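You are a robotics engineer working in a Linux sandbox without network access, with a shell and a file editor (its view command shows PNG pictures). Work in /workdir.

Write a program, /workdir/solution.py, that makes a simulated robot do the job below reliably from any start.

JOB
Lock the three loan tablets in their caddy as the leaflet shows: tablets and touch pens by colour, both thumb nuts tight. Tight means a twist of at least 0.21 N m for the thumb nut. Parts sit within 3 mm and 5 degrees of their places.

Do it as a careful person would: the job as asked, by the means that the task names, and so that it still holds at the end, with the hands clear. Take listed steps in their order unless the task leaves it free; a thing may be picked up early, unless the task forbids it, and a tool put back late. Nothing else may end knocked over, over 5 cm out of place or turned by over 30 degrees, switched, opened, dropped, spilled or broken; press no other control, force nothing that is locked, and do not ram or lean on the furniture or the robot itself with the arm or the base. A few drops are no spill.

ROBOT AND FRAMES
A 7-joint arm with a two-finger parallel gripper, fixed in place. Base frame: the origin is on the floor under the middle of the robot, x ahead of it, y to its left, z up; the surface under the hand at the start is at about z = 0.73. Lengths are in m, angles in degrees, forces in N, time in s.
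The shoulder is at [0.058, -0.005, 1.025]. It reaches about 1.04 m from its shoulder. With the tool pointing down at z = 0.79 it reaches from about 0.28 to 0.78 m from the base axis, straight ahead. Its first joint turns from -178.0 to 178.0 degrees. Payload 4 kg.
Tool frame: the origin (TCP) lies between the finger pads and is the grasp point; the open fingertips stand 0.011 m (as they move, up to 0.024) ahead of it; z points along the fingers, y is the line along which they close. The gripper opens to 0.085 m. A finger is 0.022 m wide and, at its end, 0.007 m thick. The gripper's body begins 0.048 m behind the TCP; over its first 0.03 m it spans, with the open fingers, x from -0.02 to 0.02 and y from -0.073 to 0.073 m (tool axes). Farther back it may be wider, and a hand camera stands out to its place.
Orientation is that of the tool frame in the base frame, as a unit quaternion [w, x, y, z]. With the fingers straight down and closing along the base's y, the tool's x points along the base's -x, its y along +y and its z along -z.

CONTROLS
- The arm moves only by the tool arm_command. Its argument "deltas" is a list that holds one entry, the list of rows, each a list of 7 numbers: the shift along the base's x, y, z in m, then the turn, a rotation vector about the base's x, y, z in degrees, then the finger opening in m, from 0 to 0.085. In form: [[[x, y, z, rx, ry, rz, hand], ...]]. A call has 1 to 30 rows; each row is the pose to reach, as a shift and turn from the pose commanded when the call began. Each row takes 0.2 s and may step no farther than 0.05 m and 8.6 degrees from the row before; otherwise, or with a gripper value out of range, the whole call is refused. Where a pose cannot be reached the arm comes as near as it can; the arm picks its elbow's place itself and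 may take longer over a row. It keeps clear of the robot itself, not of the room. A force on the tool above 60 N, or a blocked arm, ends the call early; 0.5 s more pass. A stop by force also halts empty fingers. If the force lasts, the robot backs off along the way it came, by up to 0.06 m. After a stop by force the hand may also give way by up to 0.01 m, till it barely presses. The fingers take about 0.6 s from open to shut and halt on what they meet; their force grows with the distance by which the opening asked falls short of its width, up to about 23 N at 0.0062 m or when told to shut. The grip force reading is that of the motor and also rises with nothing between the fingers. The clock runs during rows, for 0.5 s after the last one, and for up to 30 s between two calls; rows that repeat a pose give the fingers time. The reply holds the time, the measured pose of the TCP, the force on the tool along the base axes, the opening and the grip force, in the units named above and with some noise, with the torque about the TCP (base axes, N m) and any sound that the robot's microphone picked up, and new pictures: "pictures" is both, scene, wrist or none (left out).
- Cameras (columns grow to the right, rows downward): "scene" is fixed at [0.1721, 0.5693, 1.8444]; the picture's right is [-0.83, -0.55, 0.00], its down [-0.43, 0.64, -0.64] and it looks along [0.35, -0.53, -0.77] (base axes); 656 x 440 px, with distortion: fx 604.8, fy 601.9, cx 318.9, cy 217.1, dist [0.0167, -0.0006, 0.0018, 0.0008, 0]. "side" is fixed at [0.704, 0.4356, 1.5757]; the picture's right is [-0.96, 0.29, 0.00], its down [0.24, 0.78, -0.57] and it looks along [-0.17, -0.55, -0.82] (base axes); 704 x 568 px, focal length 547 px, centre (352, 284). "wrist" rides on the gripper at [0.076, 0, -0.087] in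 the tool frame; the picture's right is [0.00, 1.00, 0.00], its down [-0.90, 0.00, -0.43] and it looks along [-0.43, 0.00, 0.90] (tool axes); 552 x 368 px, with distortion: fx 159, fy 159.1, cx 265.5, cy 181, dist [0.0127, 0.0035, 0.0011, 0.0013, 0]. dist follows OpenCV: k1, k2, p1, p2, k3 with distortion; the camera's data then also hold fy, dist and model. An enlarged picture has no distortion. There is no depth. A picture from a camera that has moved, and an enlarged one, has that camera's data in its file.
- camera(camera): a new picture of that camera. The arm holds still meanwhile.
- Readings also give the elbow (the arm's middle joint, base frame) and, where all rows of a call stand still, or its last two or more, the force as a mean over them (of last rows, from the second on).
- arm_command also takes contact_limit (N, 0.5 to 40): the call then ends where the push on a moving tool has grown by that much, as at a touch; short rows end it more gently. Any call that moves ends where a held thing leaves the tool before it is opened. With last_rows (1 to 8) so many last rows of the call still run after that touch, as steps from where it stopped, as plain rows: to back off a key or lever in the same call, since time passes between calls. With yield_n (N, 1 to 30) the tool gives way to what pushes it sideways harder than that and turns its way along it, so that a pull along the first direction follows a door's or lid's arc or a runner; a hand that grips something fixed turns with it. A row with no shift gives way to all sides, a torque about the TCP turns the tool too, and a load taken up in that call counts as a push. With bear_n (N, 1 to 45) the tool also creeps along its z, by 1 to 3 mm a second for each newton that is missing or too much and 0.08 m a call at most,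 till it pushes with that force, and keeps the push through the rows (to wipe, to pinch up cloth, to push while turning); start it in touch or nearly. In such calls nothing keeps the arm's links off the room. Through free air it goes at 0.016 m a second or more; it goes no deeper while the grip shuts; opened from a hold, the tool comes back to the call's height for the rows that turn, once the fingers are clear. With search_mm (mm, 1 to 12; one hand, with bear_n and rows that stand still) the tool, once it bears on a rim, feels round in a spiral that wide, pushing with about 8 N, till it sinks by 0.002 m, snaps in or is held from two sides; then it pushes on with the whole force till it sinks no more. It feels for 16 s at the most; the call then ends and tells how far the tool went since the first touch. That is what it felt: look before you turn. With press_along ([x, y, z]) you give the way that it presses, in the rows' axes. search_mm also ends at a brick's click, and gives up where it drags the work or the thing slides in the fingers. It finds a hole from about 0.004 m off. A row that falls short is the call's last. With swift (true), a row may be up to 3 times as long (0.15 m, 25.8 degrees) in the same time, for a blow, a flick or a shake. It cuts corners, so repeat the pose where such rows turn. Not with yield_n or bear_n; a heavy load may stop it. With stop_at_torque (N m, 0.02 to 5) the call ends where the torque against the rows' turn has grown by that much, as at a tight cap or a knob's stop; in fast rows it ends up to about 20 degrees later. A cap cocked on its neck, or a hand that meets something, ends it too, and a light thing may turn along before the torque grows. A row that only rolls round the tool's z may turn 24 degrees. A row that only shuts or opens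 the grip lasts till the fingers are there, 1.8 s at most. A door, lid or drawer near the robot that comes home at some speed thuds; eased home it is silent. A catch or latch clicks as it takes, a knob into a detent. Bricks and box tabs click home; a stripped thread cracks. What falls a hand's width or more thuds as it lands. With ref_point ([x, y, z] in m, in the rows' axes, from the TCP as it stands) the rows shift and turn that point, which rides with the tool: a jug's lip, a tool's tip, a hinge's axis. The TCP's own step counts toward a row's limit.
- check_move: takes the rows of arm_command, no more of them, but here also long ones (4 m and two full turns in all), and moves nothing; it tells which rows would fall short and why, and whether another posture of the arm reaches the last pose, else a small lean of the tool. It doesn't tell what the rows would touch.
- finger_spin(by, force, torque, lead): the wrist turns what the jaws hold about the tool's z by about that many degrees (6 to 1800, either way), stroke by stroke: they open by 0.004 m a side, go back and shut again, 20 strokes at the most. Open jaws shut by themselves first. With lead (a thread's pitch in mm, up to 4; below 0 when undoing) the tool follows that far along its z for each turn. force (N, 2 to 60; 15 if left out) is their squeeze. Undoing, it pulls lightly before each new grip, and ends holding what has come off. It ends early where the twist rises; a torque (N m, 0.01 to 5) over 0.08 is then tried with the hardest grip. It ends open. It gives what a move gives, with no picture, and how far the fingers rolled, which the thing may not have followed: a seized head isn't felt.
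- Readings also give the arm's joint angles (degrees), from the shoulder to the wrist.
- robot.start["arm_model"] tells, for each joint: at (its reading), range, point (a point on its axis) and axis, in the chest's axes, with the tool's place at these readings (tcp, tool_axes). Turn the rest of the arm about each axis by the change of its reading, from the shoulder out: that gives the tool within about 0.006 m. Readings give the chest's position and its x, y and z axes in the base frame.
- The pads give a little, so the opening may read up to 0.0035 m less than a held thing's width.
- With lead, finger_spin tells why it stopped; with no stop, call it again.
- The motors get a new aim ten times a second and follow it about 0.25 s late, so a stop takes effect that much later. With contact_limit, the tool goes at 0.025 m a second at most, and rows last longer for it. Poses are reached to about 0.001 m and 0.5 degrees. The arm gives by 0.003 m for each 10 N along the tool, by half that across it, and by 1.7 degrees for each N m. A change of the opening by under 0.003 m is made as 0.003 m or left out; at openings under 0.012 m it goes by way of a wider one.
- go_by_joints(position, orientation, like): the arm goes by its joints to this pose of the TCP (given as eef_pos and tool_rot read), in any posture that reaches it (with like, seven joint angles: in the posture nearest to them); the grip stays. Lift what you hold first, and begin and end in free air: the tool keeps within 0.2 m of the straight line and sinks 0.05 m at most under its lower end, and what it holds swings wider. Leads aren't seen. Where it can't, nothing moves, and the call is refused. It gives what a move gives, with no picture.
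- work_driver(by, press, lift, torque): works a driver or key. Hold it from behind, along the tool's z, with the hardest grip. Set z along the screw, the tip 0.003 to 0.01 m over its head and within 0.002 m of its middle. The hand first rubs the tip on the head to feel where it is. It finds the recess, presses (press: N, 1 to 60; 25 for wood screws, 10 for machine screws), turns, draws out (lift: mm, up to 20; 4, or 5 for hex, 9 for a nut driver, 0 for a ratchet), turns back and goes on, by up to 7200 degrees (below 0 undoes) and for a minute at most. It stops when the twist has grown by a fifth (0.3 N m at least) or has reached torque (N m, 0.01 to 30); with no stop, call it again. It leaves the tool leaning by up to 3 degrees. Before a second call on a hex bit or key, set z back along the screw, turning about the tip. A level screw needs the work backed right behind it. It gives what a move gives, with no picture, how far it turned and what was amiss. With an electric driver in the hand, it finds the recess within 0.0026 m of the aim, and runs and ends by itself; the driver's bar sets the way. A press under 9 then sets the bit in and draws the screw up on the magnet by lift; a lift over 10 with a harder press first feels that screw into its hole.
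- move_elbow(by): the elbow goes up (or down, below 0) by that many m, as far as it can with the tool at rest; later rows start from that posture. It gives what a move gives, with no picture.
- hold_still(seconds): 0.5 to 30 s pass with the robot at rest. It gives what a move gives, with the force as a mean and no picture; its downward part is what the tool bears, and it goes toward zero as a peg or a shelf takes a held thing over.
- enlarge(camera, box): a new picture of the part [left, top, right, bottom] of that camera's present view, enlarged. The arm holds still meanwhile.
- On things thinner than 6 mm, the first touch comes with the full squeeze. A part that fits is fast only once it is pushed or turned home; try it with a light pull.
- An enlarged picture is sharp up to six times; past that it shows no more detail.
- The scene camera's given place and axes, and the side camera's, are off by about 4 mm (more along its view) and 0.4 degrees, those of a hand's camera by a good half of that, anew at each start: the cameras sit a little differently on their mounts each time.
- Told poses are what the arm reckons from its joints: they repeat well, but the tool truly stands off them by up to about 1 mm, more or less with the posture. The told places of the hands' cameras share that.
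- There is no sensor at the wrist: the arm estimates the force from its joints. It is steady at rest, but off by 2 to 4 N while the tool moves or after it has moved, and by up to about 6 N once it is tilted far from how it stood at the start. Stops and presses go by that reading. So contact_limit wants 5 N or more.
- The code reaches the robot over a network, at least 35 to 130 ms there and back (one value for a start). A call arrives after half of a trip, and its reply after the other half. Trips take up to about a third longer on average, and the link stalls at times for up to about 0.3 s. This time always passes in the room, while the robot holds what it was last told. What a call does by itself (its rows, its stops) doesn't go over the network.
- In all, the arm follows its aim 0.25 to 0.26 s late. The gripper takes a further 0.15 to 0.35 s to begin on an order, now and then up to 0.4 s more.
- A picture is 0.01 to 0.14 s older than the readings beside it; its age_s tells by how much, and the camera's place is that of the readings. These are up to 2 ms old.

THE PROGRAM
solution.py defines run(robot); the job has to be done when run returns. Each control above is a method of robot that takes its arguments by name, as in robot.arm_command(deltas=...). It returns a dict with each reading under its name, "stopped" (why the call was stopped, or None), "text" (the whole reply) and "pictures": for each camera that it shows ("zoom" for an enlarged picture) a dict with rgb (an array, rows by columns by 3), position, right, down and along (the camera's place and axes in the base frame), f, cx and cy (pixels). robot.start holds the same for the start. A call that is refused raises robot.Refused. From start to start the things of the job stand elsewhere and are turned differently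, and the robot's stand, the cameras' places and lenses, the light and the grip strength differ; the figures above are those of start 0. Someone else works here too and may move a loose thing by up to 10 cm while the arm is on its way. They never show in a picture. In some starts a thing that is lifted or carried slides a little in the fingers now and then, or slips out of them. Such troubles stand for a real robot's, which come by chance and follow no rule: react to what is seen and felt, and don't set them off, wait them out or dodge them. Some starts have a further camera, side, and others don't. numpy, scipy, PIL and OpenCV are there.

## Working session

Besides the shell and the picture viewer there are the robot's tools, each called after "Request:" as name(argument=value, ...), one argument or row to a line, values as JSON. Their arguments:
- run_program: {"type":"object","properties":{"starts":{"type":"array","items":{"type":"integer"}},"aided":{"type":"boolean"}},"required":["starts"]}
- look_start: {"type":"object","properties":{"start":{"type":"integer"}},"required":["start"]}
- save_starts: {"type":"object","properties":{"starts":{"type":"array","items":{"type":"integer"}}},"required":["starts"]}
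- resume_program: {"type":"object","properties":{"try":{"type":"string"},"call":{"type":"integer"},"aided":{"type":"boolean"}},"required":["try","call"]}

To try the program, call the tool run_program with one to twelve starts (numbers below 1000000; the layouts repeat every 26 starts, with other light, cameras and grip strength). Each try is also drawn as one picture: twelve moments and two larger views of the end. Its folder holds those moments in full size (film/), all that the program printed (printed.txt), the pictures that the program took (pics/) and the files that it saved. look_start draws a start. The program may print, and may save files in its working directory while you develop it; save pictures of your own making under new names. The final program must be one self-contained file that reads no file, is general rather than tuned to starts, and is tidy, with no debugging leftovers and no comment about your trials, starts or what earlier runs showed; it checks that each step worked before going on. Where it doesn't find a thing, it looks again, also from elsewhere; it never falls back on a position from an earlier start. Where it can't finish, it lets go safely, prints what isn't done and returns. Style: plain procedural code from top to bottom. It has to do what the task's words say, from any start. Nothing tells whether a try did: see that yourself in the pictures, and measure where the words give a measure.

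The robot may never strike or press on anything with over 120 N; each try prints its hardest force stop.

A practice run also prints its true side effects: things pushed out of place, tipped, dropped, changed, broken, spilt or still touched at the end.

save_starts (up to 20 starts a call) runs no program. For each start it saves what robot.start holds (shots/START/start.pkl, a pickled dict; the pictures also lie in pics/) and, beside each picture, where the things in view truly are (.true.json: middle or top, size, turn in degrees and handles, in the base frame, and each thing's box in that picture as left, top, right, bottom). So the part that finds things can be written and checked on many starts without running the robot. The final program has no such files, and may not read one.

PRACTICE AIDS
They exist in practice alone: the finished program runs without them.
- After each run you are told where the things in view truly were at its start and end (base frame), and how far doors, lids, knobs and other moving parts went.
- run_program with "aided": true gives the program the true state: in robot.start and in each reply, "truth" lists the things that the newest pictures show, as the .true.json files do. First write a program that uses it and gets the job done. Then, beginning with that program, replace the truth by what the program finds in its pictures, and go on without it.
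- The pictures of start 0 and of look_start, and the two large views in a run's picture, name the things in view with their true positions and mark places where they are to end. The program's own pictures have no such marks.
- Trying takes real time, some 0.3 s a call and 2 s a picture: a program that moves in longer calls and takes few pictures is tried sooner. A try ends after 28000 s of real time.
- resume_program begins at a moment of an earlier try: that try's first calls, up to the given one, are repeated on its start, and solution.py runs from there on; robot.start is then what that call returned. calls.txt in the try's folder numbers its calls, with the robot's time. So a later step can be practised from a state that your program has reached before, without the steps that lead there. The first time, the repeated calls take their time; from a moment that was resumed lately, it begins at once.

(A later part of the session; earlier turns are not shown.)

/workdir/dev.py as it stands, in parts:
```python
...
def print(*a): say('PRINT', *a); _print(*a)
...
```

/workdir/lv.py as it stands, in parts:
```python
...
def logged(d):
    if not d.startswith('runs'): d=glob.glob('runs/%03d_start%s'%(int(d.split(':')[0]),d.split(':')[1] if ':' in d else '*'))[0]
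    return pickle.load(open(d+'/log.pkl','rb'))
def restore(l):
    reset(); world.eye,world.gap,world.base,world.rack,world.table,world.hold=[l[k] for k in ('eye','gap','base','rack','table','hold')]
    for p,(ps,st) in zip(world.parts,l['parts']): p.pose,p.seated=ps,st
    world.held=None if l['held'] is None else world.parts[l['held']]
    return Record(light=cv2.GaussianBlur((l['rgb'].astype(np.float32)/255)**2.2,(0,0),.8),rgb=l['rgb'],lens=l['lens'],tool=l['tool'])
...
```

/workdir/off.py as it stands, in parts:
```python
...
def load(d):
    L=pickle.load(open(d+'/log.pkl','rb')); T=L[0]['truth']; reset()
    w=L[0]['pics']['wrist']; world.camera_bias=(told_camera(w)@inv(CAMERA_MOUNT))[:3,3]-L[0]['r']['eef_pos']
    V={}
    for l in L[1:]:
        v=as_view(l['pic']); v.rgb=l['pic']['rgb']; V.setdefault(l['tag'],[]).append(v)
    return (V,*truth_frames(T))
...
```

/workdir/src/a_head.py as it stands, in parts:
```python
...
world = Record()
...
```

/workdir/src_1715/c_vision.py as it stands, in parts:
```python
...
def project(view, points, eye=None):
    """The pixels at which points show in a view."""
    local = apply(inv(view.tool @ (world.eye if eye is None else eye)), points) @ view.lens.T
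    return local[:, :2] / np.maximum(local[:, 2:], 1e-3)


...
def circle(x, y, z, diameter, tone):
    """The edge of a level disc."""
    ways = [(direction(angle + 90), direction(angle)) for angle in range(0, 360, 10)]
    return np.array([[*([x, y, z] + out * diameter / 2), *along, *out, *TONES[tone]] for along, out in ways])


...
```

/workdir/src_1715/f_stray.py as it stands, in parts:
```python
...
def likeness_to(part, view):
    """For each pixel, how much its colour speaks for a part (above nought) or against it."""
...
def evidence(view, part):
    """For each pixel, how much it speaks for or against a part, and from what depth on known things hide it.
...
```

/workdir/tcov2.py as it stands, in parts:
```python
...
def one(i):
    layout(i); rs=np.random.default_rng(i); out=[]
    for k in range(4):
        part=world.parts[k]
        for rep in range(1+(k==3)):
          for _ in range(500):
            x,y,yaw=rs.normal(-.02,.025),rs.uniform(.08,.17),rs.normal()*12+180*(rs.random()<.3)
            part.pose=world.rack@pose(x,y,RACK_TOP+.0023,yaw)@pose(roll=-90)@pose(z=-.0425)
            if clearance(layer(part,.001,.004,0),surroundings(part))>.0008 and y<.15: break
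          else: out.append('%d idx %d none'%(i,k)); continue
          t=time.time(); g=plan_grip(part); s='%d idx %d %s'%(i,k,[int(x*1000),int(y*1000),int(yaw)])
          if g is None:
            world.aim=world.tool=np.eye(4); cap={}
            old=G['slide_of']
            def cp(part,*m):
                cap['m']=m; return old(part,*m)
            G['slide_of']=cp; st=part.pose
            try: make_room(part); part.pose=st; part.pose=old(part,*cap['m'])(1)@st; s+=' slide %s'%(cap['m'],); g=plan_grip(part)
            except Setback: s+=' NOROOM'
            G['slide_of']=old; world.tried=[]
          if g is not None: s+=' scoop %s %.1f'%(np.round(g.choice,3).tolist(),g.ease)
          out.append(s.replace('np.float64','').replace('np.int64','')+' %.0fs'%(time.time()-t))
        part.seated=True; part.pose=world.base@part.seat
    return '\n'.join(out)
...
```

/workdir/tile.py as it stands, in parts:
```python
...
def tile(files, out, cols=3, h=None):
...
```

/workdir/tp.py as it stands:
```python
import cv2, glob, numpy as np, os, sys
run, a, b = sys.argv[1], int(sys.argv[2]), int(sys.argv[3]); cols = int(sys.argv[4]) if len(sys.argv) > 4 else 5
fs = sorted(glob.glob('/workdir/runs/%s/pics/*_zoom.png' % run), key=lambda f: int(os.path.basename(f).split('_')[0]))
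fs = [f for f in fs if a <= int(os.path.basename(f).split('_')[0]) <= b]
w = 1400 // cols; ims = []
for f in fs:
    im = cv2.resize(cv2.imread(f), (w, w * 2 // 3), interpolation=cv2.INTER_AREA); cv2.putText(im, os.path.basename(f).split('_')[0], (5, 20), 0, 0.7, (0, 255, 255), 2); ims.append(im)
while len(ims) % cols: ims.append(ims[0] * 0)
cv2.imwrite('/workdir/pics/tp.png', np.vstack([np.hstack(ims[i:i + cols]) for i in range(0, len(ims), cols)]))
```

```bash
cd /workdir
grep -n "INSTALL sleeve" runs/090_start326/dev.txt; sh cs.sh 90 326 880 1400 170 | head -60; sed -n '1,/^def locate/p' src/f_stray.py
```

```text
260: 899.7 INSTALL sleeve None [  0. -88.] call 362
291:1038.0 INSTALL sleeve None [ 0. 88.] call 410
 884.8 lowered, left 0.2 [-0.2 -0.3] F [-0.2, -1.1, 0.8] call 347
 890.9 after release TRUE [-1.6 -2.1 0.1] tilt 0
 892.6 v71 touch pen [-0.2 -0.2 0. -0. ] 1.00 TRUE [-1.1 -1.9 0.1] tilt 0
 892.6 INSTALL tablet pink [ 0. 40.] call 353
 895.3 v73 tablet [ 0. -0.3 0. 0. ] 0.92 TRUE [ 0.6 -1.9 0.1] tilt 0
 895.3 INSTALL tablet teal [0. 0.] call 356
 897.5 v75 tablet [-0. 0.2 0. 0.1] 0.77 TRUE [-1. -2.4 0.1] tilt 0
 897.5 INSTALL tablet yellow [ 0. -40.] call 359
 899.7 v77 tablet [0. 0.3 0. 0. ] 0.88 TRUE [ 0.2 -1.9 0.1] tilt 0
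 899.7 INSTALL sleeve None [ 0. -88.] call 362
 911.4 v78 sleeve [1. 0.7 0. 0. ] 0.91 TRUE [ 0.6 -0.7 0.1] tilt 0
 960.2 v84 lock bar [-1. 0.7 0. -0.2] 0.82 TRUE [-0.6 -0.9 0.1] tilt 0
 966.5 v85 thumb nut [ 0.7 -0.3 0. 0. ] 1.00 TRUE [ 0.8 -0.8 0.1] tilt 0
 970.1 v86 thumb nut [ 0.2 -0.4 0. 0. ] 1.00 TRUE [ 1. -1.4 0.1] tilt 0
 974.6 v87 sleeve [ 0.6 -0. 0. 0. ] 0.87 TRUE [ 0. -0.7 0.1] tilt 0
 974.6 grip (0, 0.022, 0, 0) 15 330 ease 4.0
 980.3 v88 sleeve [-0.2 -0.2 0. 0. ] 0.93 TRUE [ 0.2 -0.5 0.1] tilt 0
 987.3 taken gap 0.018 hold [-0. 0. 0.3] F 24.0 call 392
1008.9 lowered, left 0.3 [-0.2 -0. ] F [0.7, -0.2, -1.2] call 400
1018.0 #402 arm_command ["stopped in row 9: the force on the tool changed by as much as was asked; 
1018.0 lowered, left 48.3 [ 0.4 -0.2] F [0.3, -0.3, 0.3] call 402
1030.3 lowered, left 0.2 [0.2 0.1] F [-0.9, -0.7, -0.6] call 404
1035.5 after release TRUE [ 0.2 -1.2 0.1] tilt 0
1038.0 v91 sleeve [ 0.5 -0.7 0. 0. ] 1.00 TRUE [-0.3 -1.4 0.1] tilt 0
1038.0 INSTALL sleeve None [ 0. 88.] call 410
1048.2 v92 sleeve [0.1 0.2 0. 0. ] 0.93 TRUE [ 0.5 -0.9 0.1] tilt 0
1048.2 grip (16, 0.022, 0, 0) 30 345 ease 4.0
1054.0 v93 sleeve [-0.4 -0.4 0. 0. ] 0.82 TRUE [ 0.9 -0.5 0.1] tilt 0
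1061.0 taken gap 0.0176 hold [-0.3 0. 0. ] F 23.8 call 419
1070.8 SOUND #422 ['heard: thud']
1070.8 #422 arm_command ['heard: thud', 'stopped in row 11: the held thing left the tool; 
1070.8 PRINT sleeve: the arm was stopped on its way (stopped in row 11: the held thing left the tool; 
1280.1 v112 spot stray [([81, -231, 13], 0.31), ([138, -287, 53], 0.29), ([116, -287, 34], 0.28)] cpu 11.0
1305.0 v116 stray sleeve [ 80.3 -237.4 11.1] axis [-57. -5.8 -2.3] 0.57 0.17 TRUE [-119.4 187.7 61.4] tilt 0
1318.3 v120 stray sleeve [ 131. -286.4 56.9] axis [ 5.1 -44.8 35.4] 0.25 0.19 TRUE [ 45. -106.9 148.1] tilt 0
1336.5 v124 spot stray [([-139, 440, 13], 0.3), ([-134, 430, 12], 0.26), ([78, 165, 31], 0.23)] cpu 9.5
1360.2 v128 stray sleeve [-134.6 435.7 17. ] axis [-56.7 -7.8 2.6] 0.25 0.25 TRUE [ 5.3 376.8 -242.3] tilt 90
1373.1 v132 stray sleeve [-135.4 433.8 14.5] axis [-32.9 0.6 46.9] 0.33 0.33 TRUE [-181.9 368.2 -176.6] tilt 90
1396.7 v136 spot stray [([-52, -540, 15], 0.37), ([124, -651, 18], 0.26), ([19, -58, 30], 0.26)] cpu 10.4
# ------------------------------------------------------------------------ finding a part that fell

def tone_of(part):
    return part.colour or part.kind.tone


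def hull_points(kind):
    """The corners of the convex body of a part, as far as it has the part's colour."""
    length, width, height = kind.size
    if kind in ROUND:
        feet = [(0, 0.018), (NUT_HUB, width)] if kind is NUT else [(PEN_TIP * (kind is PEN), width)]
        return np.vstack([circle(0, 0, z, diameter, "dark")[:, :3] for z, diameter in [*feet, (height, width)]])
    if kind is BAR:
        return corners(np.eye(4), kind.size)
    foot = kind.corner if kind is TABLET else 0.003
    return np.array([(end * (length / 2 - bend + bend * np.cos(angle)), y, z + up * bend * (np.sin(angle) - 1))
                     for end, y, angle in product((-1, 1), (-width / 2, width / 2), np.linspace(0, np.pi / 2, 7))
                     for z, up, bend in ((height, 1, kind.corner), (0, -1, foot))])


def silhouette(part, camera):
    """The outline of a part in any pose, for a camera at this place in the part's frame."""
    points = hull_points(part.kind)
    rays = unit(points - camera)
    flat = rays @ np.linalg.svd(rays.mean(0)[None])[2][1:].T
    ring = cv2.convexHull(flat.astype(np.float32), returnPoints=False).ravel()
    ring = np.append(ring, ring[0])
    way = np.append(0, np.cumsum(norm(np.diff(flat[ring], axis=0), axis=1)))
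    stations = np.linspace(0, way[-1], 160, endpoint=False)
    places = np.array([np.interp(stations, way, column) for column in points[ring].T]).T
    along = np.diff(points[ring], axis=0)[np.searchsorted(way, stations, "right") - 1]
    out = np.cross(along, places - camera)
    out *= np.sign(((places - points.mean(0)) * out).sum(1))[:, None]
    return np.hstack([places, unit(along), unit(out), np.tile(TONES[tone_of(part)], (len(places), 1))])


def likeness_to(part, view):
    """For each pixel, how much its colour speaks for a part (above nought) or against it."""
    red, green, blue = np.log(view.light + 0.002).transpose(2, 0, 1)
    if part.kind is DIVIDER:        # cooler than the table, not much darker, and grey
        table = green > np.median(green)
        cool = cv2.GaussianBlur(blue - red, (0, 0), 1.5)
        return np.minimum.reduce([(cool - np.median(cool[table]) - 0.14) / 0.2,
                                  (green - np.median(green[table]) + 0.9) / 0.4,
                                  (0.35 - abs(red - green - 0.1)) / 0.2])
    if part.kind is SLEEVE:
        return (np.median(green) - np.maximum(red, blue) - 1.2) / 0.6
    return colour_maps(view)[tone_of(part)] - 0.5


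def depth_map(view, solids):
    """For each pixel, the depth at which it meets the first of some solids, or FAR."""
    height, width = view.light.shape[:2]
    columns, rows = np.arange(1.5, width, 4), np.arange(1.5, height, 4)
    pixels = np.array([(column, row, 1) for row in rows for column in columns])
    depths = first_hit(view, apply(view.tool @ world.eye, pixels @ inv(view.lens).T), solids)
    depths = np.minimum(depths, FAR).reshape(len(rows), -1).astype(np.float32)
    return cv2.resize(cv2.erode(depths, np.ones((3, 3))), (width, height), interpolation=cv2.INTER_NEAREST)


def evidence(view, part):
    """For each pixel, how much it speaks for or against a part, and from what depth on known things hide it.

    Known parts of the same colour, the leaflets and the gripper speak neither way."""
    tall = [(frame, low, high) for frame, low, high in blockers(view, part)
            if apply(frame, np.atleast_2d(high))[:, 2].max() > TABLE + 0.04]
    alike = [block(place_of(other), other.kind.size) for other in world.parts
             if other is not part and place_of(other) is not None and tone_of(other) == tone_of(part)]
    gain = np.clip(likeness_to(part, view), -0.5, 0.5).astype(np.float32, order="C")
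    gain[depth_map(view, [*alike, *furniture()[3:], tall[-1]]) < FAR] = 0
    if part.kind is TABLET:         # its screen shows as a dark field in a coloured frame
        borders, _ = cv2.findContours((gain > 0.1).astype(np.uint8), cv2.RETR_EXTERNAL, cv2.CHAIN_APPROX_SIMPLE)
        for border in borders:
            cv2.fillConvexPoly(gain, cv2.convexHull(border), 0.5)
    return np.dstack([gain, depth_map(view, tall)])


def cover(part, views, proofs, centres, turns):
    """For many poses of a part's middle at once: how much evidence its body covers in the views."""
    length, width, height = part.kind.size
    size = np.array([length, width, height - PEN_TIP * (part.kind is PEN)])
    counts = np.maximum(1, np.round(size / np.prod(size) ** (1 / 3) * 3.6)).astype(int)
    inside = np.array(list(product(*[(np.arange(count) + 0.5) / count - 0.5 for count in counts]))) * size
    points = (centres[:, None] + inside @ turns.transpose(0, 2, 1)).reshape(-1, 3)
    total = 0
    for view, proof in zip(views, proofs):
        columns, rows = project(view, points).astype(np.float32).T.reshape(2, len(centres), -1)
        rays = unit(centres - seen_from(view, np.eye(4)))
        area = abs(np.einsum("ni,nij->nj", rays, turns)) @ (1 / size) * size.min()
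        gains, depths = cv2.remap(proof, columns, rows, cv2.INTER_LINEAR).transpose(2, 0, 1)
        seen = apply(inv(view.tool @ world.eye), points)[:, 2].reshape(depths.shape) < depths
        total = total + area * (gains * seen).mean(1)
    return total / len(views)


def guess_pose(part, views, proofs, view, pixel):
    """The pose of a part's middle that best explains a patch of colour round a pixel, by random search."""
    random, count = np.random.default_rng(0), 600
    camera = view.tool @ world.eye
    ray = camera[:3, :3] @ inv(view.lens) @ [*pixel, 1]
    centres = camera[:3, 3] + np.outer((world.table + random.uniform(0, 0.09, count) - camera[2, 3]) / ray[2], ray)
    turns = Rotation.random(count, random).as_matrix()
    for scatter in np.geomspace(1, 0.04, 24):
        best = np.argsort(-cover(part, views, proofs, centres, turns))[:count // 10]
        centres, turns = np.repeat(centres[best], 10, 0), np.repeat(turns[best], 10, 0)
        steps = scatter * random.normal(size=(count, 6)) * (np.arange(count) % 10 > 0)[:, None]
        centres = centres + steps[:, :3] * 0.08 * max(part.kind.size)
        turns = Rotation.from_rotvec(steps[:, 3:] * 0.3).as_matrix() @ turns
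        centres[:, 2] = np.maximum(centres[:, 2], world.table + abs(turns[:, 2]) @ part.kind.size / 2 - 0.006)
    frame = pose(*centres[0])
    frame[:3, :3] = turns[0]
    return frame


def fit_stray(part, views, frame, reach=0.02):
    """Moves a pose until the part's silhouette lies on the edges of all the views."""
    middle = pose(z=part.kind.size[2] / 2)
    spread = (0.005, 0.005, 0.005, 5, 5, 0 if part.kind in ROUND else 5)

    def moved(change):
        return frame @ middle @ nudge(change) @ inv(middle)

    def misfits(change):
        return np.concatenate([misfit(found, moved(change)) for found in edges])

    for scope in np.minimum(reach, (0.018, 0.01) * (part.kind is TABLET) + (0.006, 0.004, 0.002, 0.001)):
        outlines = [silhouette(part, seen_from(view, frame)) for view in views]
        visible = [outline[in_sight(view, apply(frame, outline[:, :3]), blockers(view, part))]
                   for view, outline in zip(views, outlines)]
        edges = [find_edges(view, outline, frame, scope) for view, outline in zip(views, visible) if len(outline)]
        if not edges:
            return Record(pose=frame, share=0.0, support=0.0)
        frame = moved(solve(misfits, spread, scope))
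    count = sum(count_fitting(found, frame) for found in edges)
    return Record(pose=frame, share=count / sum(map(len, visible)), support=count / sum(map(len, outlines)))


def tip_darkness(views, frame):
    """How dark the place is at which a pen in this pose has its tip."""
    tip = apply(frame, [(0, 0, 0.006), (0, 0, 0.009)])
    return np.mean([sample(view, colour_maps(view)["dark"], tip) for view in views])


def spot_stray(part, views):
    """Fits of a part in any pose to patches of its colour and size that are not accounted for, best first."""
    proofs = [evidence(view, part) for view in views]
    to_foot = pose(z=-(part.kind.size[2] + PEN_TIP * (part.kind is PEN)) / 2)
    fits = []
    for view, proof in zip(views, proofs):
        patches = cv2.morphologyEx((proof[..., 0] > 0.1).astype(np.uint8), cv2.MORPH_OPEN, np.ones((3, 3)))
        _, _, stats, pixels = cv2.connectedComponentsWithStats(patches)
        area = np.prod(np.sort(part.kind.size)[1:] * view.lens[0, 0] / 0.32)
        for index in np.argsort(abs(np.log(stats[1:, cv2.CC_STAT_AREA] / area)))[:3] + 1:
            middle = guess_pose(part, views, proofs, view, pixels[index])
            both = [fit_stray(part, views, middle @ pose(roll=roll) @ to_foot) for roll in (0, 180)]
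            if part.kind is PEN:
                fits.append(max(both, key=lambda found: tip_darkness(views, found.pose)))
            else:
                fits.append(best_fit(both))
    return ranked(fits)


def views_about(points, aside):
    """Views of some points from above and from three sides."""
    views = []
    for x, y in ((0, 0), (0, aside), (0, -aside), (-aside, 0)):
        with suppress(Setback):
            look_at(points.mean(0) + world.rack[:3, :3] @ [x, y, 0])
            views.append(take_view(points, 0.015))
    return views


def settle(kind, frame):
    """Takes out of a fitted pose what cannot be seen or cannot be.

    That is a round part's roll, which of two like ends is the top, and a slight lean on a flat face."""
    middle, axis = middle_of(kind, frame), frame[:3, 2]
    if kind is BAR and abs(axis[2]) > 0.99:
        return pose(*middle[:2], ground(middle), heading(frame))
    if kind in (SLEEVE, NUT) and abs(axis[2]) > 0.8:
        hub_up = kind is NUT and apply(frame, (0, 0, NUT_WHEEL))[2] < ground(middle) + kind.size[2] / 2
        return pose(*middle[:2], ground(middle) + hub_up * kind.size[2], roll=hub_up * 180)
    if kind not in ROUND:
        return frame
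    if axis[2] < -0.5 or kind is SLEEVE and axis @ (SHOULDER - middle) < 0:
        axis = -axis
    return pose(*middle, azimuth(axis), np.degrees(np.arccos(axis[2]))) @ pose(z=-kind.size[2] / 2)


def right_way_round(part, views, frame):
    """The true one of the four poses in which a tablet has the same shape.

    Its ends point as they did before, and its top is up or, if it lies flat, its coloured back is on the y side."""
    middle, before = frame @ pose(z=TABLET.size[2] / 2), part.pose if part.fell is None else part.fell
    middle = middle @ pose(yaw=180 * (middle[:3, 0] @ before[:3, 0] < 0))
    points = apply(middle, list(product((-0.07, 0, 0.07), (0,), (-0.04, 0, 0.04))))
    back = sum(sample(view, likeness_to(part, view), points) @ in_sight(view, points, blockers(view, part))
               * seen_from(view, middle)[1] for view in views)
    right = middle[2, 2] > 0 if abs(middle[2, 2]) > 0.7 else back > 0
    return middle @ pose(roll=0 if right else 180) @ pose(z=-TABLET.size[2] / 2)


def inspect_stray(part, frame):
    """The pose of a part that leans or lies near a pose, from close views, or None if it is not there."""
    views = views_about(corners(frame, part.kind.size), 0.12)
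    found = fit_stray(part, views, fit_stray(part, views, settle(part.kind, frame)).pose, 0.002)
    if found.share < 0.55 or found.support < 0.3:
        return None
    return right_way_round(part, views, found.pose) if part.kind is TABLET else settle(part.kind, found.pose)


def search_stray(part, places):
    """Looks round some places for a part in any pose."""
    for place in places:
        views = views_about(corners(pose(*place[:2], world.table), (0.33, 0.33, 0.1)), 0.17)
        for rough in spot_stray(part, views)[:2]:
            found = inspect_stray(part, rough.pose) if rough.support > 0.18 else None
            if found is not None:
                return found
    return None


def locate(part):
```

```bash
cd /workdir && awk '$1>1070' runs/090_start326/dev.txt | grep -E "spot|stray|PRINT" | sed 's/np.float64//g' | cut -c1-150 | head -40; python3 - <<'EOF'
import pickle, cv2, numpy as np
L = pickle.load(open('/workdir/runs/090_start326/log.pkl', 'rb'))
p = np.array([0.761, 0.212, 0.738, 1]); ims = []
for n, l in enumerate(L):
    if n < 94: continue
    c = np.linalg.inv(l['tool'] @ l['eye']) @ p; uv = l['lens'] @ c[:3]; u, v = uv[:2] / uv[2]
    h, w = l['rgb'].shape[:2]
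    if c[2] > 0 and 0 <= u < w and 0 <= v < h:
        r = int(0.06 * l['lens'][0, 0] / c[2])
        im = cv2.getRectSubPix(np.ascontiguousarray(l['rgb'][..., ::-1]), (2 * r, 2 * r), (u, v)); im = cv2.resize(im, (200, 200))
        cv2.putText(im, '%d %s' % (n, l['tag'][:14]), (2, 15), 0, 0.5, (0, 255, 255), 1); ims.append(im)
print(len(ims), len(L))
ims = ims[:21]
while len(ims) % 7: ims.append(ims[0] * 0)
cv2.imwrite('/workdir/pics/t.png', np.vstack([np.hstack(ims[i:i + 7]) for i in range(0, len(ims), 7)]))
EOF
```

```text
1070.8 PRINT sleeve: the arm was stopped on its way (stopped in row 11: the held thing left the tool; the commanded pose is now the measured one)
1089.6    v94 spot sleeve [(0.27, [760, 231]), (0.23, [726, 266]), (0.0, [771, 194])]
1105.2    v97 spot sleeve [(0.36, [764, 210]), (0.25, [758, 222]), (0.17, [728, 218]), (0.17, [730, 267])]
1111.4    v98 spot sleeve [(0.39, [500, 574]), (0.37, [382, 460]), (0.36, [514, 559]), (0.34, [457, 529])]
1118.3    v99 spot sleeve [(0.48, [675, -396]), (0.41, [557, -399]), (0.39, [761, -183]), (0.36, [617, 288])]
1128.6    v100 spot sleeve [(0.35, [402, 328]), (0.35, [436, 339]), (0.31, [438, 361]), (0.3, [283, 498])]
1142.1    v101 spot sleeve [(0.36, [590, -422]), (0.36, [581, 53]), (0.3, [755, -326]), (0.3, [548, -361])]
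1147.8    v102 spot sleeve [(0.34, [418, 346]), (0.31, [613, 288]), (0.29, [185, -108]), (0.26, [306, 321])]
1154.4    v103 spot sleeve [(0.31, [418, 358]), (0.3, [445, 344]), (0.29, [195, 202]), (0.28, [392, 324])]
1167.4    v104 spot sleeve [(0.47, [577, -423]), (0.37, [509, -345]), (0.32, [466, -393]), (0.28, [525, -424])]
1180.9    v105 spot sleeve [(0.42, [769, 205]), (0.27, [524, 556]), (0.26, [462, 541]), (0.25, [660, -57])]
1192.6    v106 spot sleeve [(0.4, [423, -8]), (0.33, [491, 63]), (0.31, [484, -383]), (0.26, [199, -238])]
1206.9    v107 spot sleeve [(0.46, [354, 448]), (0.44, [427, 421]), (0.43, [386, 461]), (0.36, [485, 578])]
1218.2    v108 spot sleeve [(0.46, [533, -403]), (0.4, [635, -347]), (0.38, [765, -267]), (0.35, [754, 207])]
1231.4    v109 spot sleeve [(0.39, [469, 635]), (0.34, [299, 496]), (0.33, [381, 545]), (0.33, [511, 641])]
1249.7    v110 spot sleeve [(0.44, [758, -254]), (0.38, [757, -226]), (0.38, [555, -374]), (0.35, [594, -428])]
1254.8    v111 spot sleeve [(0.31, [544, -383]), (0.22, [507, -424]), (0.35, [496, -376]), (0.39, [644, -324])]
1280.1    v112 spot stray [([81, -231, 13], 0.31), ([138, -287, 53], 0.29), ([116, -287, 34], 0.28)] cpu 11.0
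1305.0    v116 stray sleeve [  80.3 -237.4   11.1] axis [-57.   -5.8  -2.3] 0.57 0.17 TRUE [-119.4  187.7   61.4] tilt 0
1318.3    v120 stray sleeve [ 131.  -286.4   56.9] axis [  5.1 -44.8  35.4] 0.25 0.19 TRUE [  45.  -106.9  148.1] tilt 0
1336.5    v124 spot stray [([-139, 440, 13], 0.3), ([-134, 430, 12], 0.26), ([78, 165, 31], 0.23)] cpu 9.5
1360.2    v128 stray sleeve [-134.6  435.7   17. ] axis [-56.7  -7.8   2.6] 0.25 0.25 TRUE [   5.3  376.8 -242.3] tilt 90
1373.1    v132 stray sleeve [-135.4  433.8   14.5] axis [-32.9   0.6  46.9] 0.33 0.33 TRUE [-181.9  368.2 -176.6] tilt 90
1396.7    v136 spot stray [([-52, -540, 15], 0.37), ([124, -651, 18], 0.26), ([19, -58, 30], 0.26)] cpu 10.4
1420.6    v140 stray sleeve [ -56.4 -542.6   16.4] axis [-43.5 -10.8  35.8] 0.37 0.37 TRUE [-143.3 -110.2  -19.6] tilt 0
1437.0    v144 stray sleeve [ 124.6 -655.2    7.9] axis [-0.3  1.2 57.3] 0.57 0.57 TRUE [-90.9 221.7 125.2] tilt 0
1501.8    v152 spot sleeve [(0.18, [745, -364]), (0.08, [761, -389]), (0.15, [710, -335])]
1508.3    v153 spot sleeve [(0.45, [675, -98]), (0.33, [486, -381]), (0.31, [547, -361]), (0.31, [595, 49])]
1513.5    v154 spot sleeve [(0.36, [575, -429]), (0.31, [508, -345]), (0.27, [467, -394]), (0.22, [529, -426])]
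1522.6    v155 spot sleeve [(0.49, [675, -397]), (0.44, [760, -182]), (0.38, [662, -371]), (0.36, [617, 288])]
1530.0    v156 spot sleeve [(0.37, [423, -7]), (0.32, [541, -361]), (0.31, [198, -92]), (0.29, [199, -239])]
1540.4    v157 spot sleeve [(0.37, [384, 460]), (0.36, [514, 558]), (0.34, [454, 345]), (0.34, [482, 573])]
1546.8    v158 spot sleeve [(0.35, [184, 188]), (0.3, [613, 288]), (0.26, [449, 339]), (0.26, [490, -366])]
1557.0    v159 spot sleeve [(0.37, [402, 332]), (0.35, [439, 340]), (0.35, [436, 360]), (0.34, [467, 626])]
1575.6    v160 spot sleeve [(0.43, [543, -341]), (0.4, [757, -225]), (0.39, [554, -374]), (0.38, [588, -340])]
1581.5    v161 spot sleeve [(0.4, [635, -348]), (0.4, [561, -413]), (0.38, [603, -410]), (0.38, [532, -402])]
1593.5    v162 spot sleeve [(0.31, [349, 441]), (0.28, [392, 324]), (0.28, [406, 327]), (0.27, [445, 342])]
1611.8    v163 spot sleeve [(0.29, [546, -382]), (0.22, [612, -421]), (0.25, [617, -337]), (0.2, [508, -423])]
1624.5    v164 spot sleeve [(0.45, [769, 203]), (0.31, [524, 554]), (0.29, [660, -58]), (0.28, [613, 393])]
1630.0    v165 spot sleeve [(0.4, [451, 341]), (0.39, [519, 569]), (0.36, [387, 461]), (0.35, [460, 632])]
32 372
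```

View /workdir/pics/t.png

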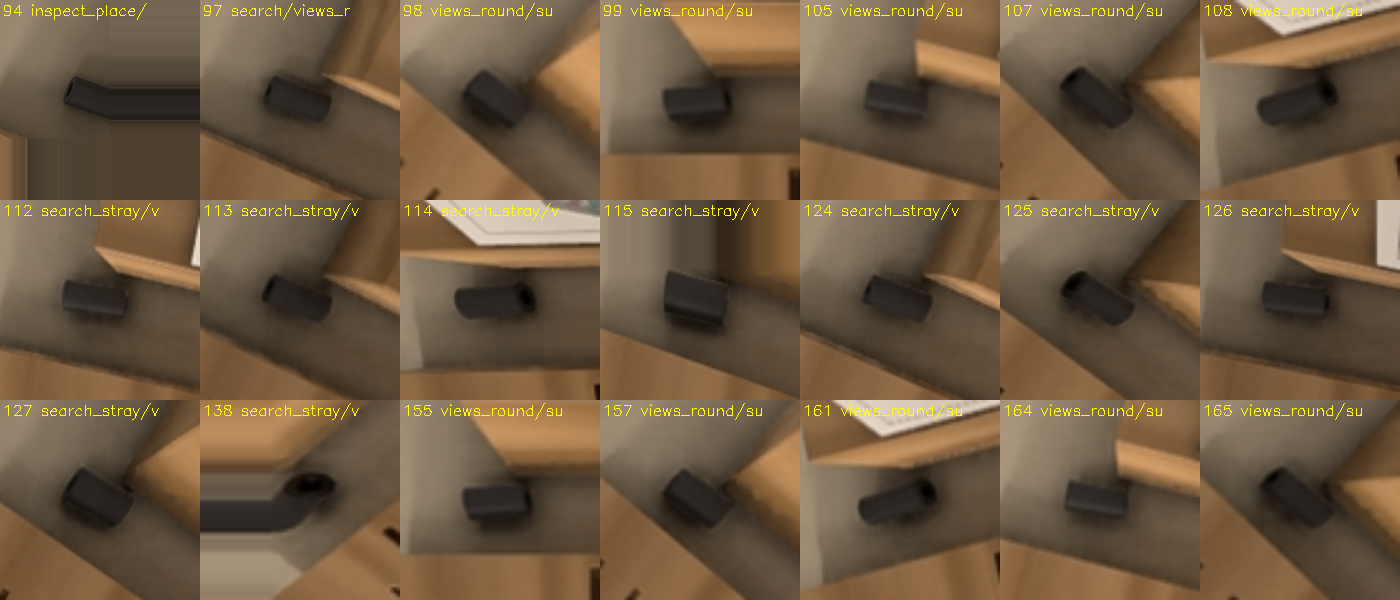

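```bash
cd /workdir && cat tstray.py | head -40; sed -n '/^def enlarged_view/,/^def sample/p' src/c_vision.py | head -60
```

```text
from lv import *
import re
from multiprocessing import Pool
def cases(pattern):
    for d in sorted(glob.glob(pattern)):
        for l in open(d+'/printed.txt'):
            m=re.match(r'DROP .* (\d+) h .* views (\d+) .* at \[([^\]]*)\] yaw \S+ tilt (\d+)',l)
            if m: yield d,int(m.group(1)),int(m.group(2)),np.array([float(x) for x in m.group(3).split()])/1000,int(m.group(4))
def one(c):
    d,idx,n,at,tilt=c; L=logged(d); V=[restore(L[k]) for k in range(n,n+4)]; part=world.parts[idx]; t=time.time()
    F=spot_stray(part,V); at=apply(world.rack,at); at[2]+=0
    out='%s %s tilt %d:'%(d[5:],part.kind.name,tilt)
    for f in F[:1]+[f for f in F if norm(f.pose[:3,3]-F[0].pose[:3,3])>.12][:1]:
        out+=' | %s tilt %.0f sh %.2f su %.2f'%(np.round((apply(f.pose,(0,0,part.kind.size[2]/2))-at)*1000,1),np.degrees(np.arccos(f.pose[2,2])),f.share,f.support)
    if len(sys.argv)>2:
        ims=[]
        for v in V:
            g=evidence(v,part)[...,0]; im=cv2.resize((v.rgb[:,:,::-1]*(0.5+g[:,:,None]*.9)).astype(np.uint8),None,fx=2,fy=2)
            if F: draw(v,silhouette(part,seen_from(v,F[0].pose)),F[0].pose,blockers(v,part),im=im)
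            ims.append(im)
        return out,ims
    return out+' %.0fs'%(time.time()-t),[]
if __name__=='__main__':
    C=list(cases('runs/%s*'%sys.argv[1]))
    if len(sys.argv)>2: C=[c for c in C if '%s:%d'%(c[0].split('start')[1],c[1]) in sys.argv[2].split(',')]
    ims=[]
    with Pool(2) as P:
        for o,i in P.imap(one,C): print(o,flush=True); ims+=i
    if ims: tile(ims,'pics/t.png',4,300)
def enlarged_view(box):
    return as_view(world.robot.enlarge(camera="wrist", box=[int(value) for value in box])["pictures"]["zoom"])


def take_view(points, margin=0.012):
    """An enlarged picture of the hand camera that shows these points and a margin around them."""
    size = np.array(world.picture_size)
    around = np.vstack([np.atleast_2d(points) + margin * direction(angle) for angle in (0, 90, 180, 270)])
    pixels = np.clip(project(Record(tool=world.tool, lens=world.lens), around), 0, size)
    low, high = pixels.min(0), pixels.max(0)
    half = size / 2 * np.clip(((high - low) / size).max(), 1 / 6, 0.9)
    middle = np.clip((low + high) / 2, half + 1, size - half - 1)
    return enlarged_view((*(middle - half), *(middle + half)))


def colour_maps(view):
    """For each colour of the job, how much each pixel looks like it; "dark" is a log brightness."""
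    red, green, blue = np.log(view.light + 0.002).transpose(2, 0, 1)
    warm, cool = red - green, blue - green
    maps = {"pink": np.minimum(np.minimum(warm - 0.55, 1.7 - warm), cool + 0.02), "teal": -0.5 - warm,
            "yellow": np.minimum(-1.3 - cool, warm - 0.12), "red": np.minimum(warm - 1.4, 0.2 - cool)}
    maps = {name: np.clip(0.5 + value / 0.2, 0, 1) for name, value in maps.items()}
    maps["dark"] = -np.maximum(np.maximum(red, green), blue) / 1.5
    return maps


def sample(view, image, points):
```

```bash
cd /workdir && export OMP_NUM_THREADS=1 OPENBLAS_NUM_THREADS=1; sed -n 1,25p lv.py | cut -c1-220; cat > tA.py <<'EOF'
from lv import *
L = logged('runs/090_start326')
ims = []
for n in (112, 124):
    V = [restore(L[k]) for k in range(n, n + 4)]; part = world.parts[11]
    for v in V:
        e = evidence(v, part); g = e[..., 0]
        patches = cv2.morphologyEx((g > 0.1).astype(np.uint8), cv2.MORPH_OPEN, np.ones((3, 3)))
        _, lab, stats, px = cv2.connectedComponentsWithStats(patches)
        area = np.prod(np.sort(part.kind.size)[1:] * v.lens[0, 0] / 0.32)
        u, w = project(v, np.array([[0.761, 0.212, 0.738]]))[0].astype(int)
        order = list(np.argsort(abs(np.log(stats[1:, 4] / area))) + 1)
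        k = lab[w, u]
        print(n, 'like %.2f gain %.2f' % (likeness_to(part, v)[w, u], g[w, u]), 'patches', len(order), 'rank', order.index(k) if k else None, 'area', stats[k, 4], 'want %.0f' % area, 'med %.2f' % np.median(np.log(v.light[..., 1] + .002)), 'px', np.log(v.light[w, u] + .002).round(2).tolist())
        im = v.rgb[:, :, ::-1].copy(); im[patches > 0] = (0, 0, 255); cv2.circle(im, (int(u), int(w)), 25, (0, 255, 0), 1); ims.append(im)
tile(ims[:4], 'pics/t.png', 2, 400)
EOF
python3 tA.py
```

```text
"""lv.py RUN view[,view..] [cols] [height] [nofit]: shows logged views with their best fit"""
from off import *
def logged(d):
    if not d.startswith('runs'): d=glob.glob('runs/%03d_start%s'%(int(d.split(':')[0]),d.split(':')[1] if ':' in d else '*'))[0]
    return pickle.load(open(d+'/log.pkl','rb'))
def restore(l):
    reset(); world.eye,world.gap,world.base,world.rack,world.table,world.hold=[l[k] for k in ('eye','gap','base','rack','table','hold')]
    for p,(ps,st) in zip(world.parts,l['parts']): p.pose,p.seated=ps,st
    world.held=None if l['held'] is None else world.parts[l['held']]
    return Record(light=cv2.GaussianBlur((l['rgb'].astype(np.float32)/255)**2.2,(0,0),.8),rgb=l['rgb'],lens=l['lens'],tool=l['tool'])
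def show(l,n,fits=True):
    v=restore(l); im=cv2.resize(v.rgb[:,:,::-1],None,fx=2,fy=2,interpolation=cv2.INTER_CUBIC)
    if fits and l['fits']:
        s,o,f,e=l['fits'][0]; draw(v,o,f,col=(255,128,0),im=im)
        if e is not None:
            for q,m in zip(*e): cv2.circle(im,(int((2*q[0]+.5)*8),int((2*q[1]+.5)*8)),8,(0,255,0) if abs(m)<.0005 else (0,0,255),-1,cv2.LINE_AA,3)
    cv2.putText(im,'%s %s %s'%(n,l['tag'],'%.2f'%l['fits'][0][0] if l['fits'] else ''),(5,30),0,1,(0,255,255),2)
    return im
if __name__=='__main__':
    ims=[]
    for spec in sys.argv[1].split('+'):
        r,ns=spec.split('/'); L=logged(r)
        for n in ns.split(','):
            for k in (range(int(n.split('-')[0]),int(n.split('-')[1])+1) if '-' in n else [int(n)]): ims.append(show(L[k],k,len(sys.argv)<5))
    tile(ims,'pics/t.png',int(sys.argv[2]) if len(sys.argv)>2 else 3,int(sys.argv[3]) if len(sys.argv)>3 else 400)
112 like 1.45 gain 0.50 patches 12 rank 5 area 641 want 325 med -1.71 px [-3.7799999713897705, -4.059999942779541, -4.230000019073486]
112 like 1.27 gain 0.50 patches 20 rank 3 area 341 want 246 med -2.15 px [-4.110000133514404, -4.340000152587891, -4.539999961853027]
112 like 1.86 gain 0.50 patches 12 rank 4 area 825 want 361 med -1.57 px [-3.890000104904175, -4.119999885559082, -4.260000228881836]
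112 like 0.99 gain 0.50 patches 16 rank 5 area 965 want 296 med -1.99 px [-3.7799999713897705, -4.0, -4.110000133514404]
124 like 1.15 gain 0.50 patches 28 rank 3 area 435 want 304 med -1.95 px [-3.8399999141693115, -4.090000152587891, -4.269999980926514]
124 like 1.65 gain 0.50 patches 22 rank 4 area 787 want 300 med -1.65 px [-3.8399999141693115, -4.099999904632568, -4.269999980926514]
124 like 1.38 gain 0.50 patches 13 rank 5 area 727 want 376 med -2.00 px [-4.019999980926514, -4.260000228881836, -4.409999847412109]
124 like 1.33 gain 0.50 patches 17 rank 6 area 851 want 307 med -1.93 px [-3.930000066757202, -4.170000076293945, -4.320000171661377]
```

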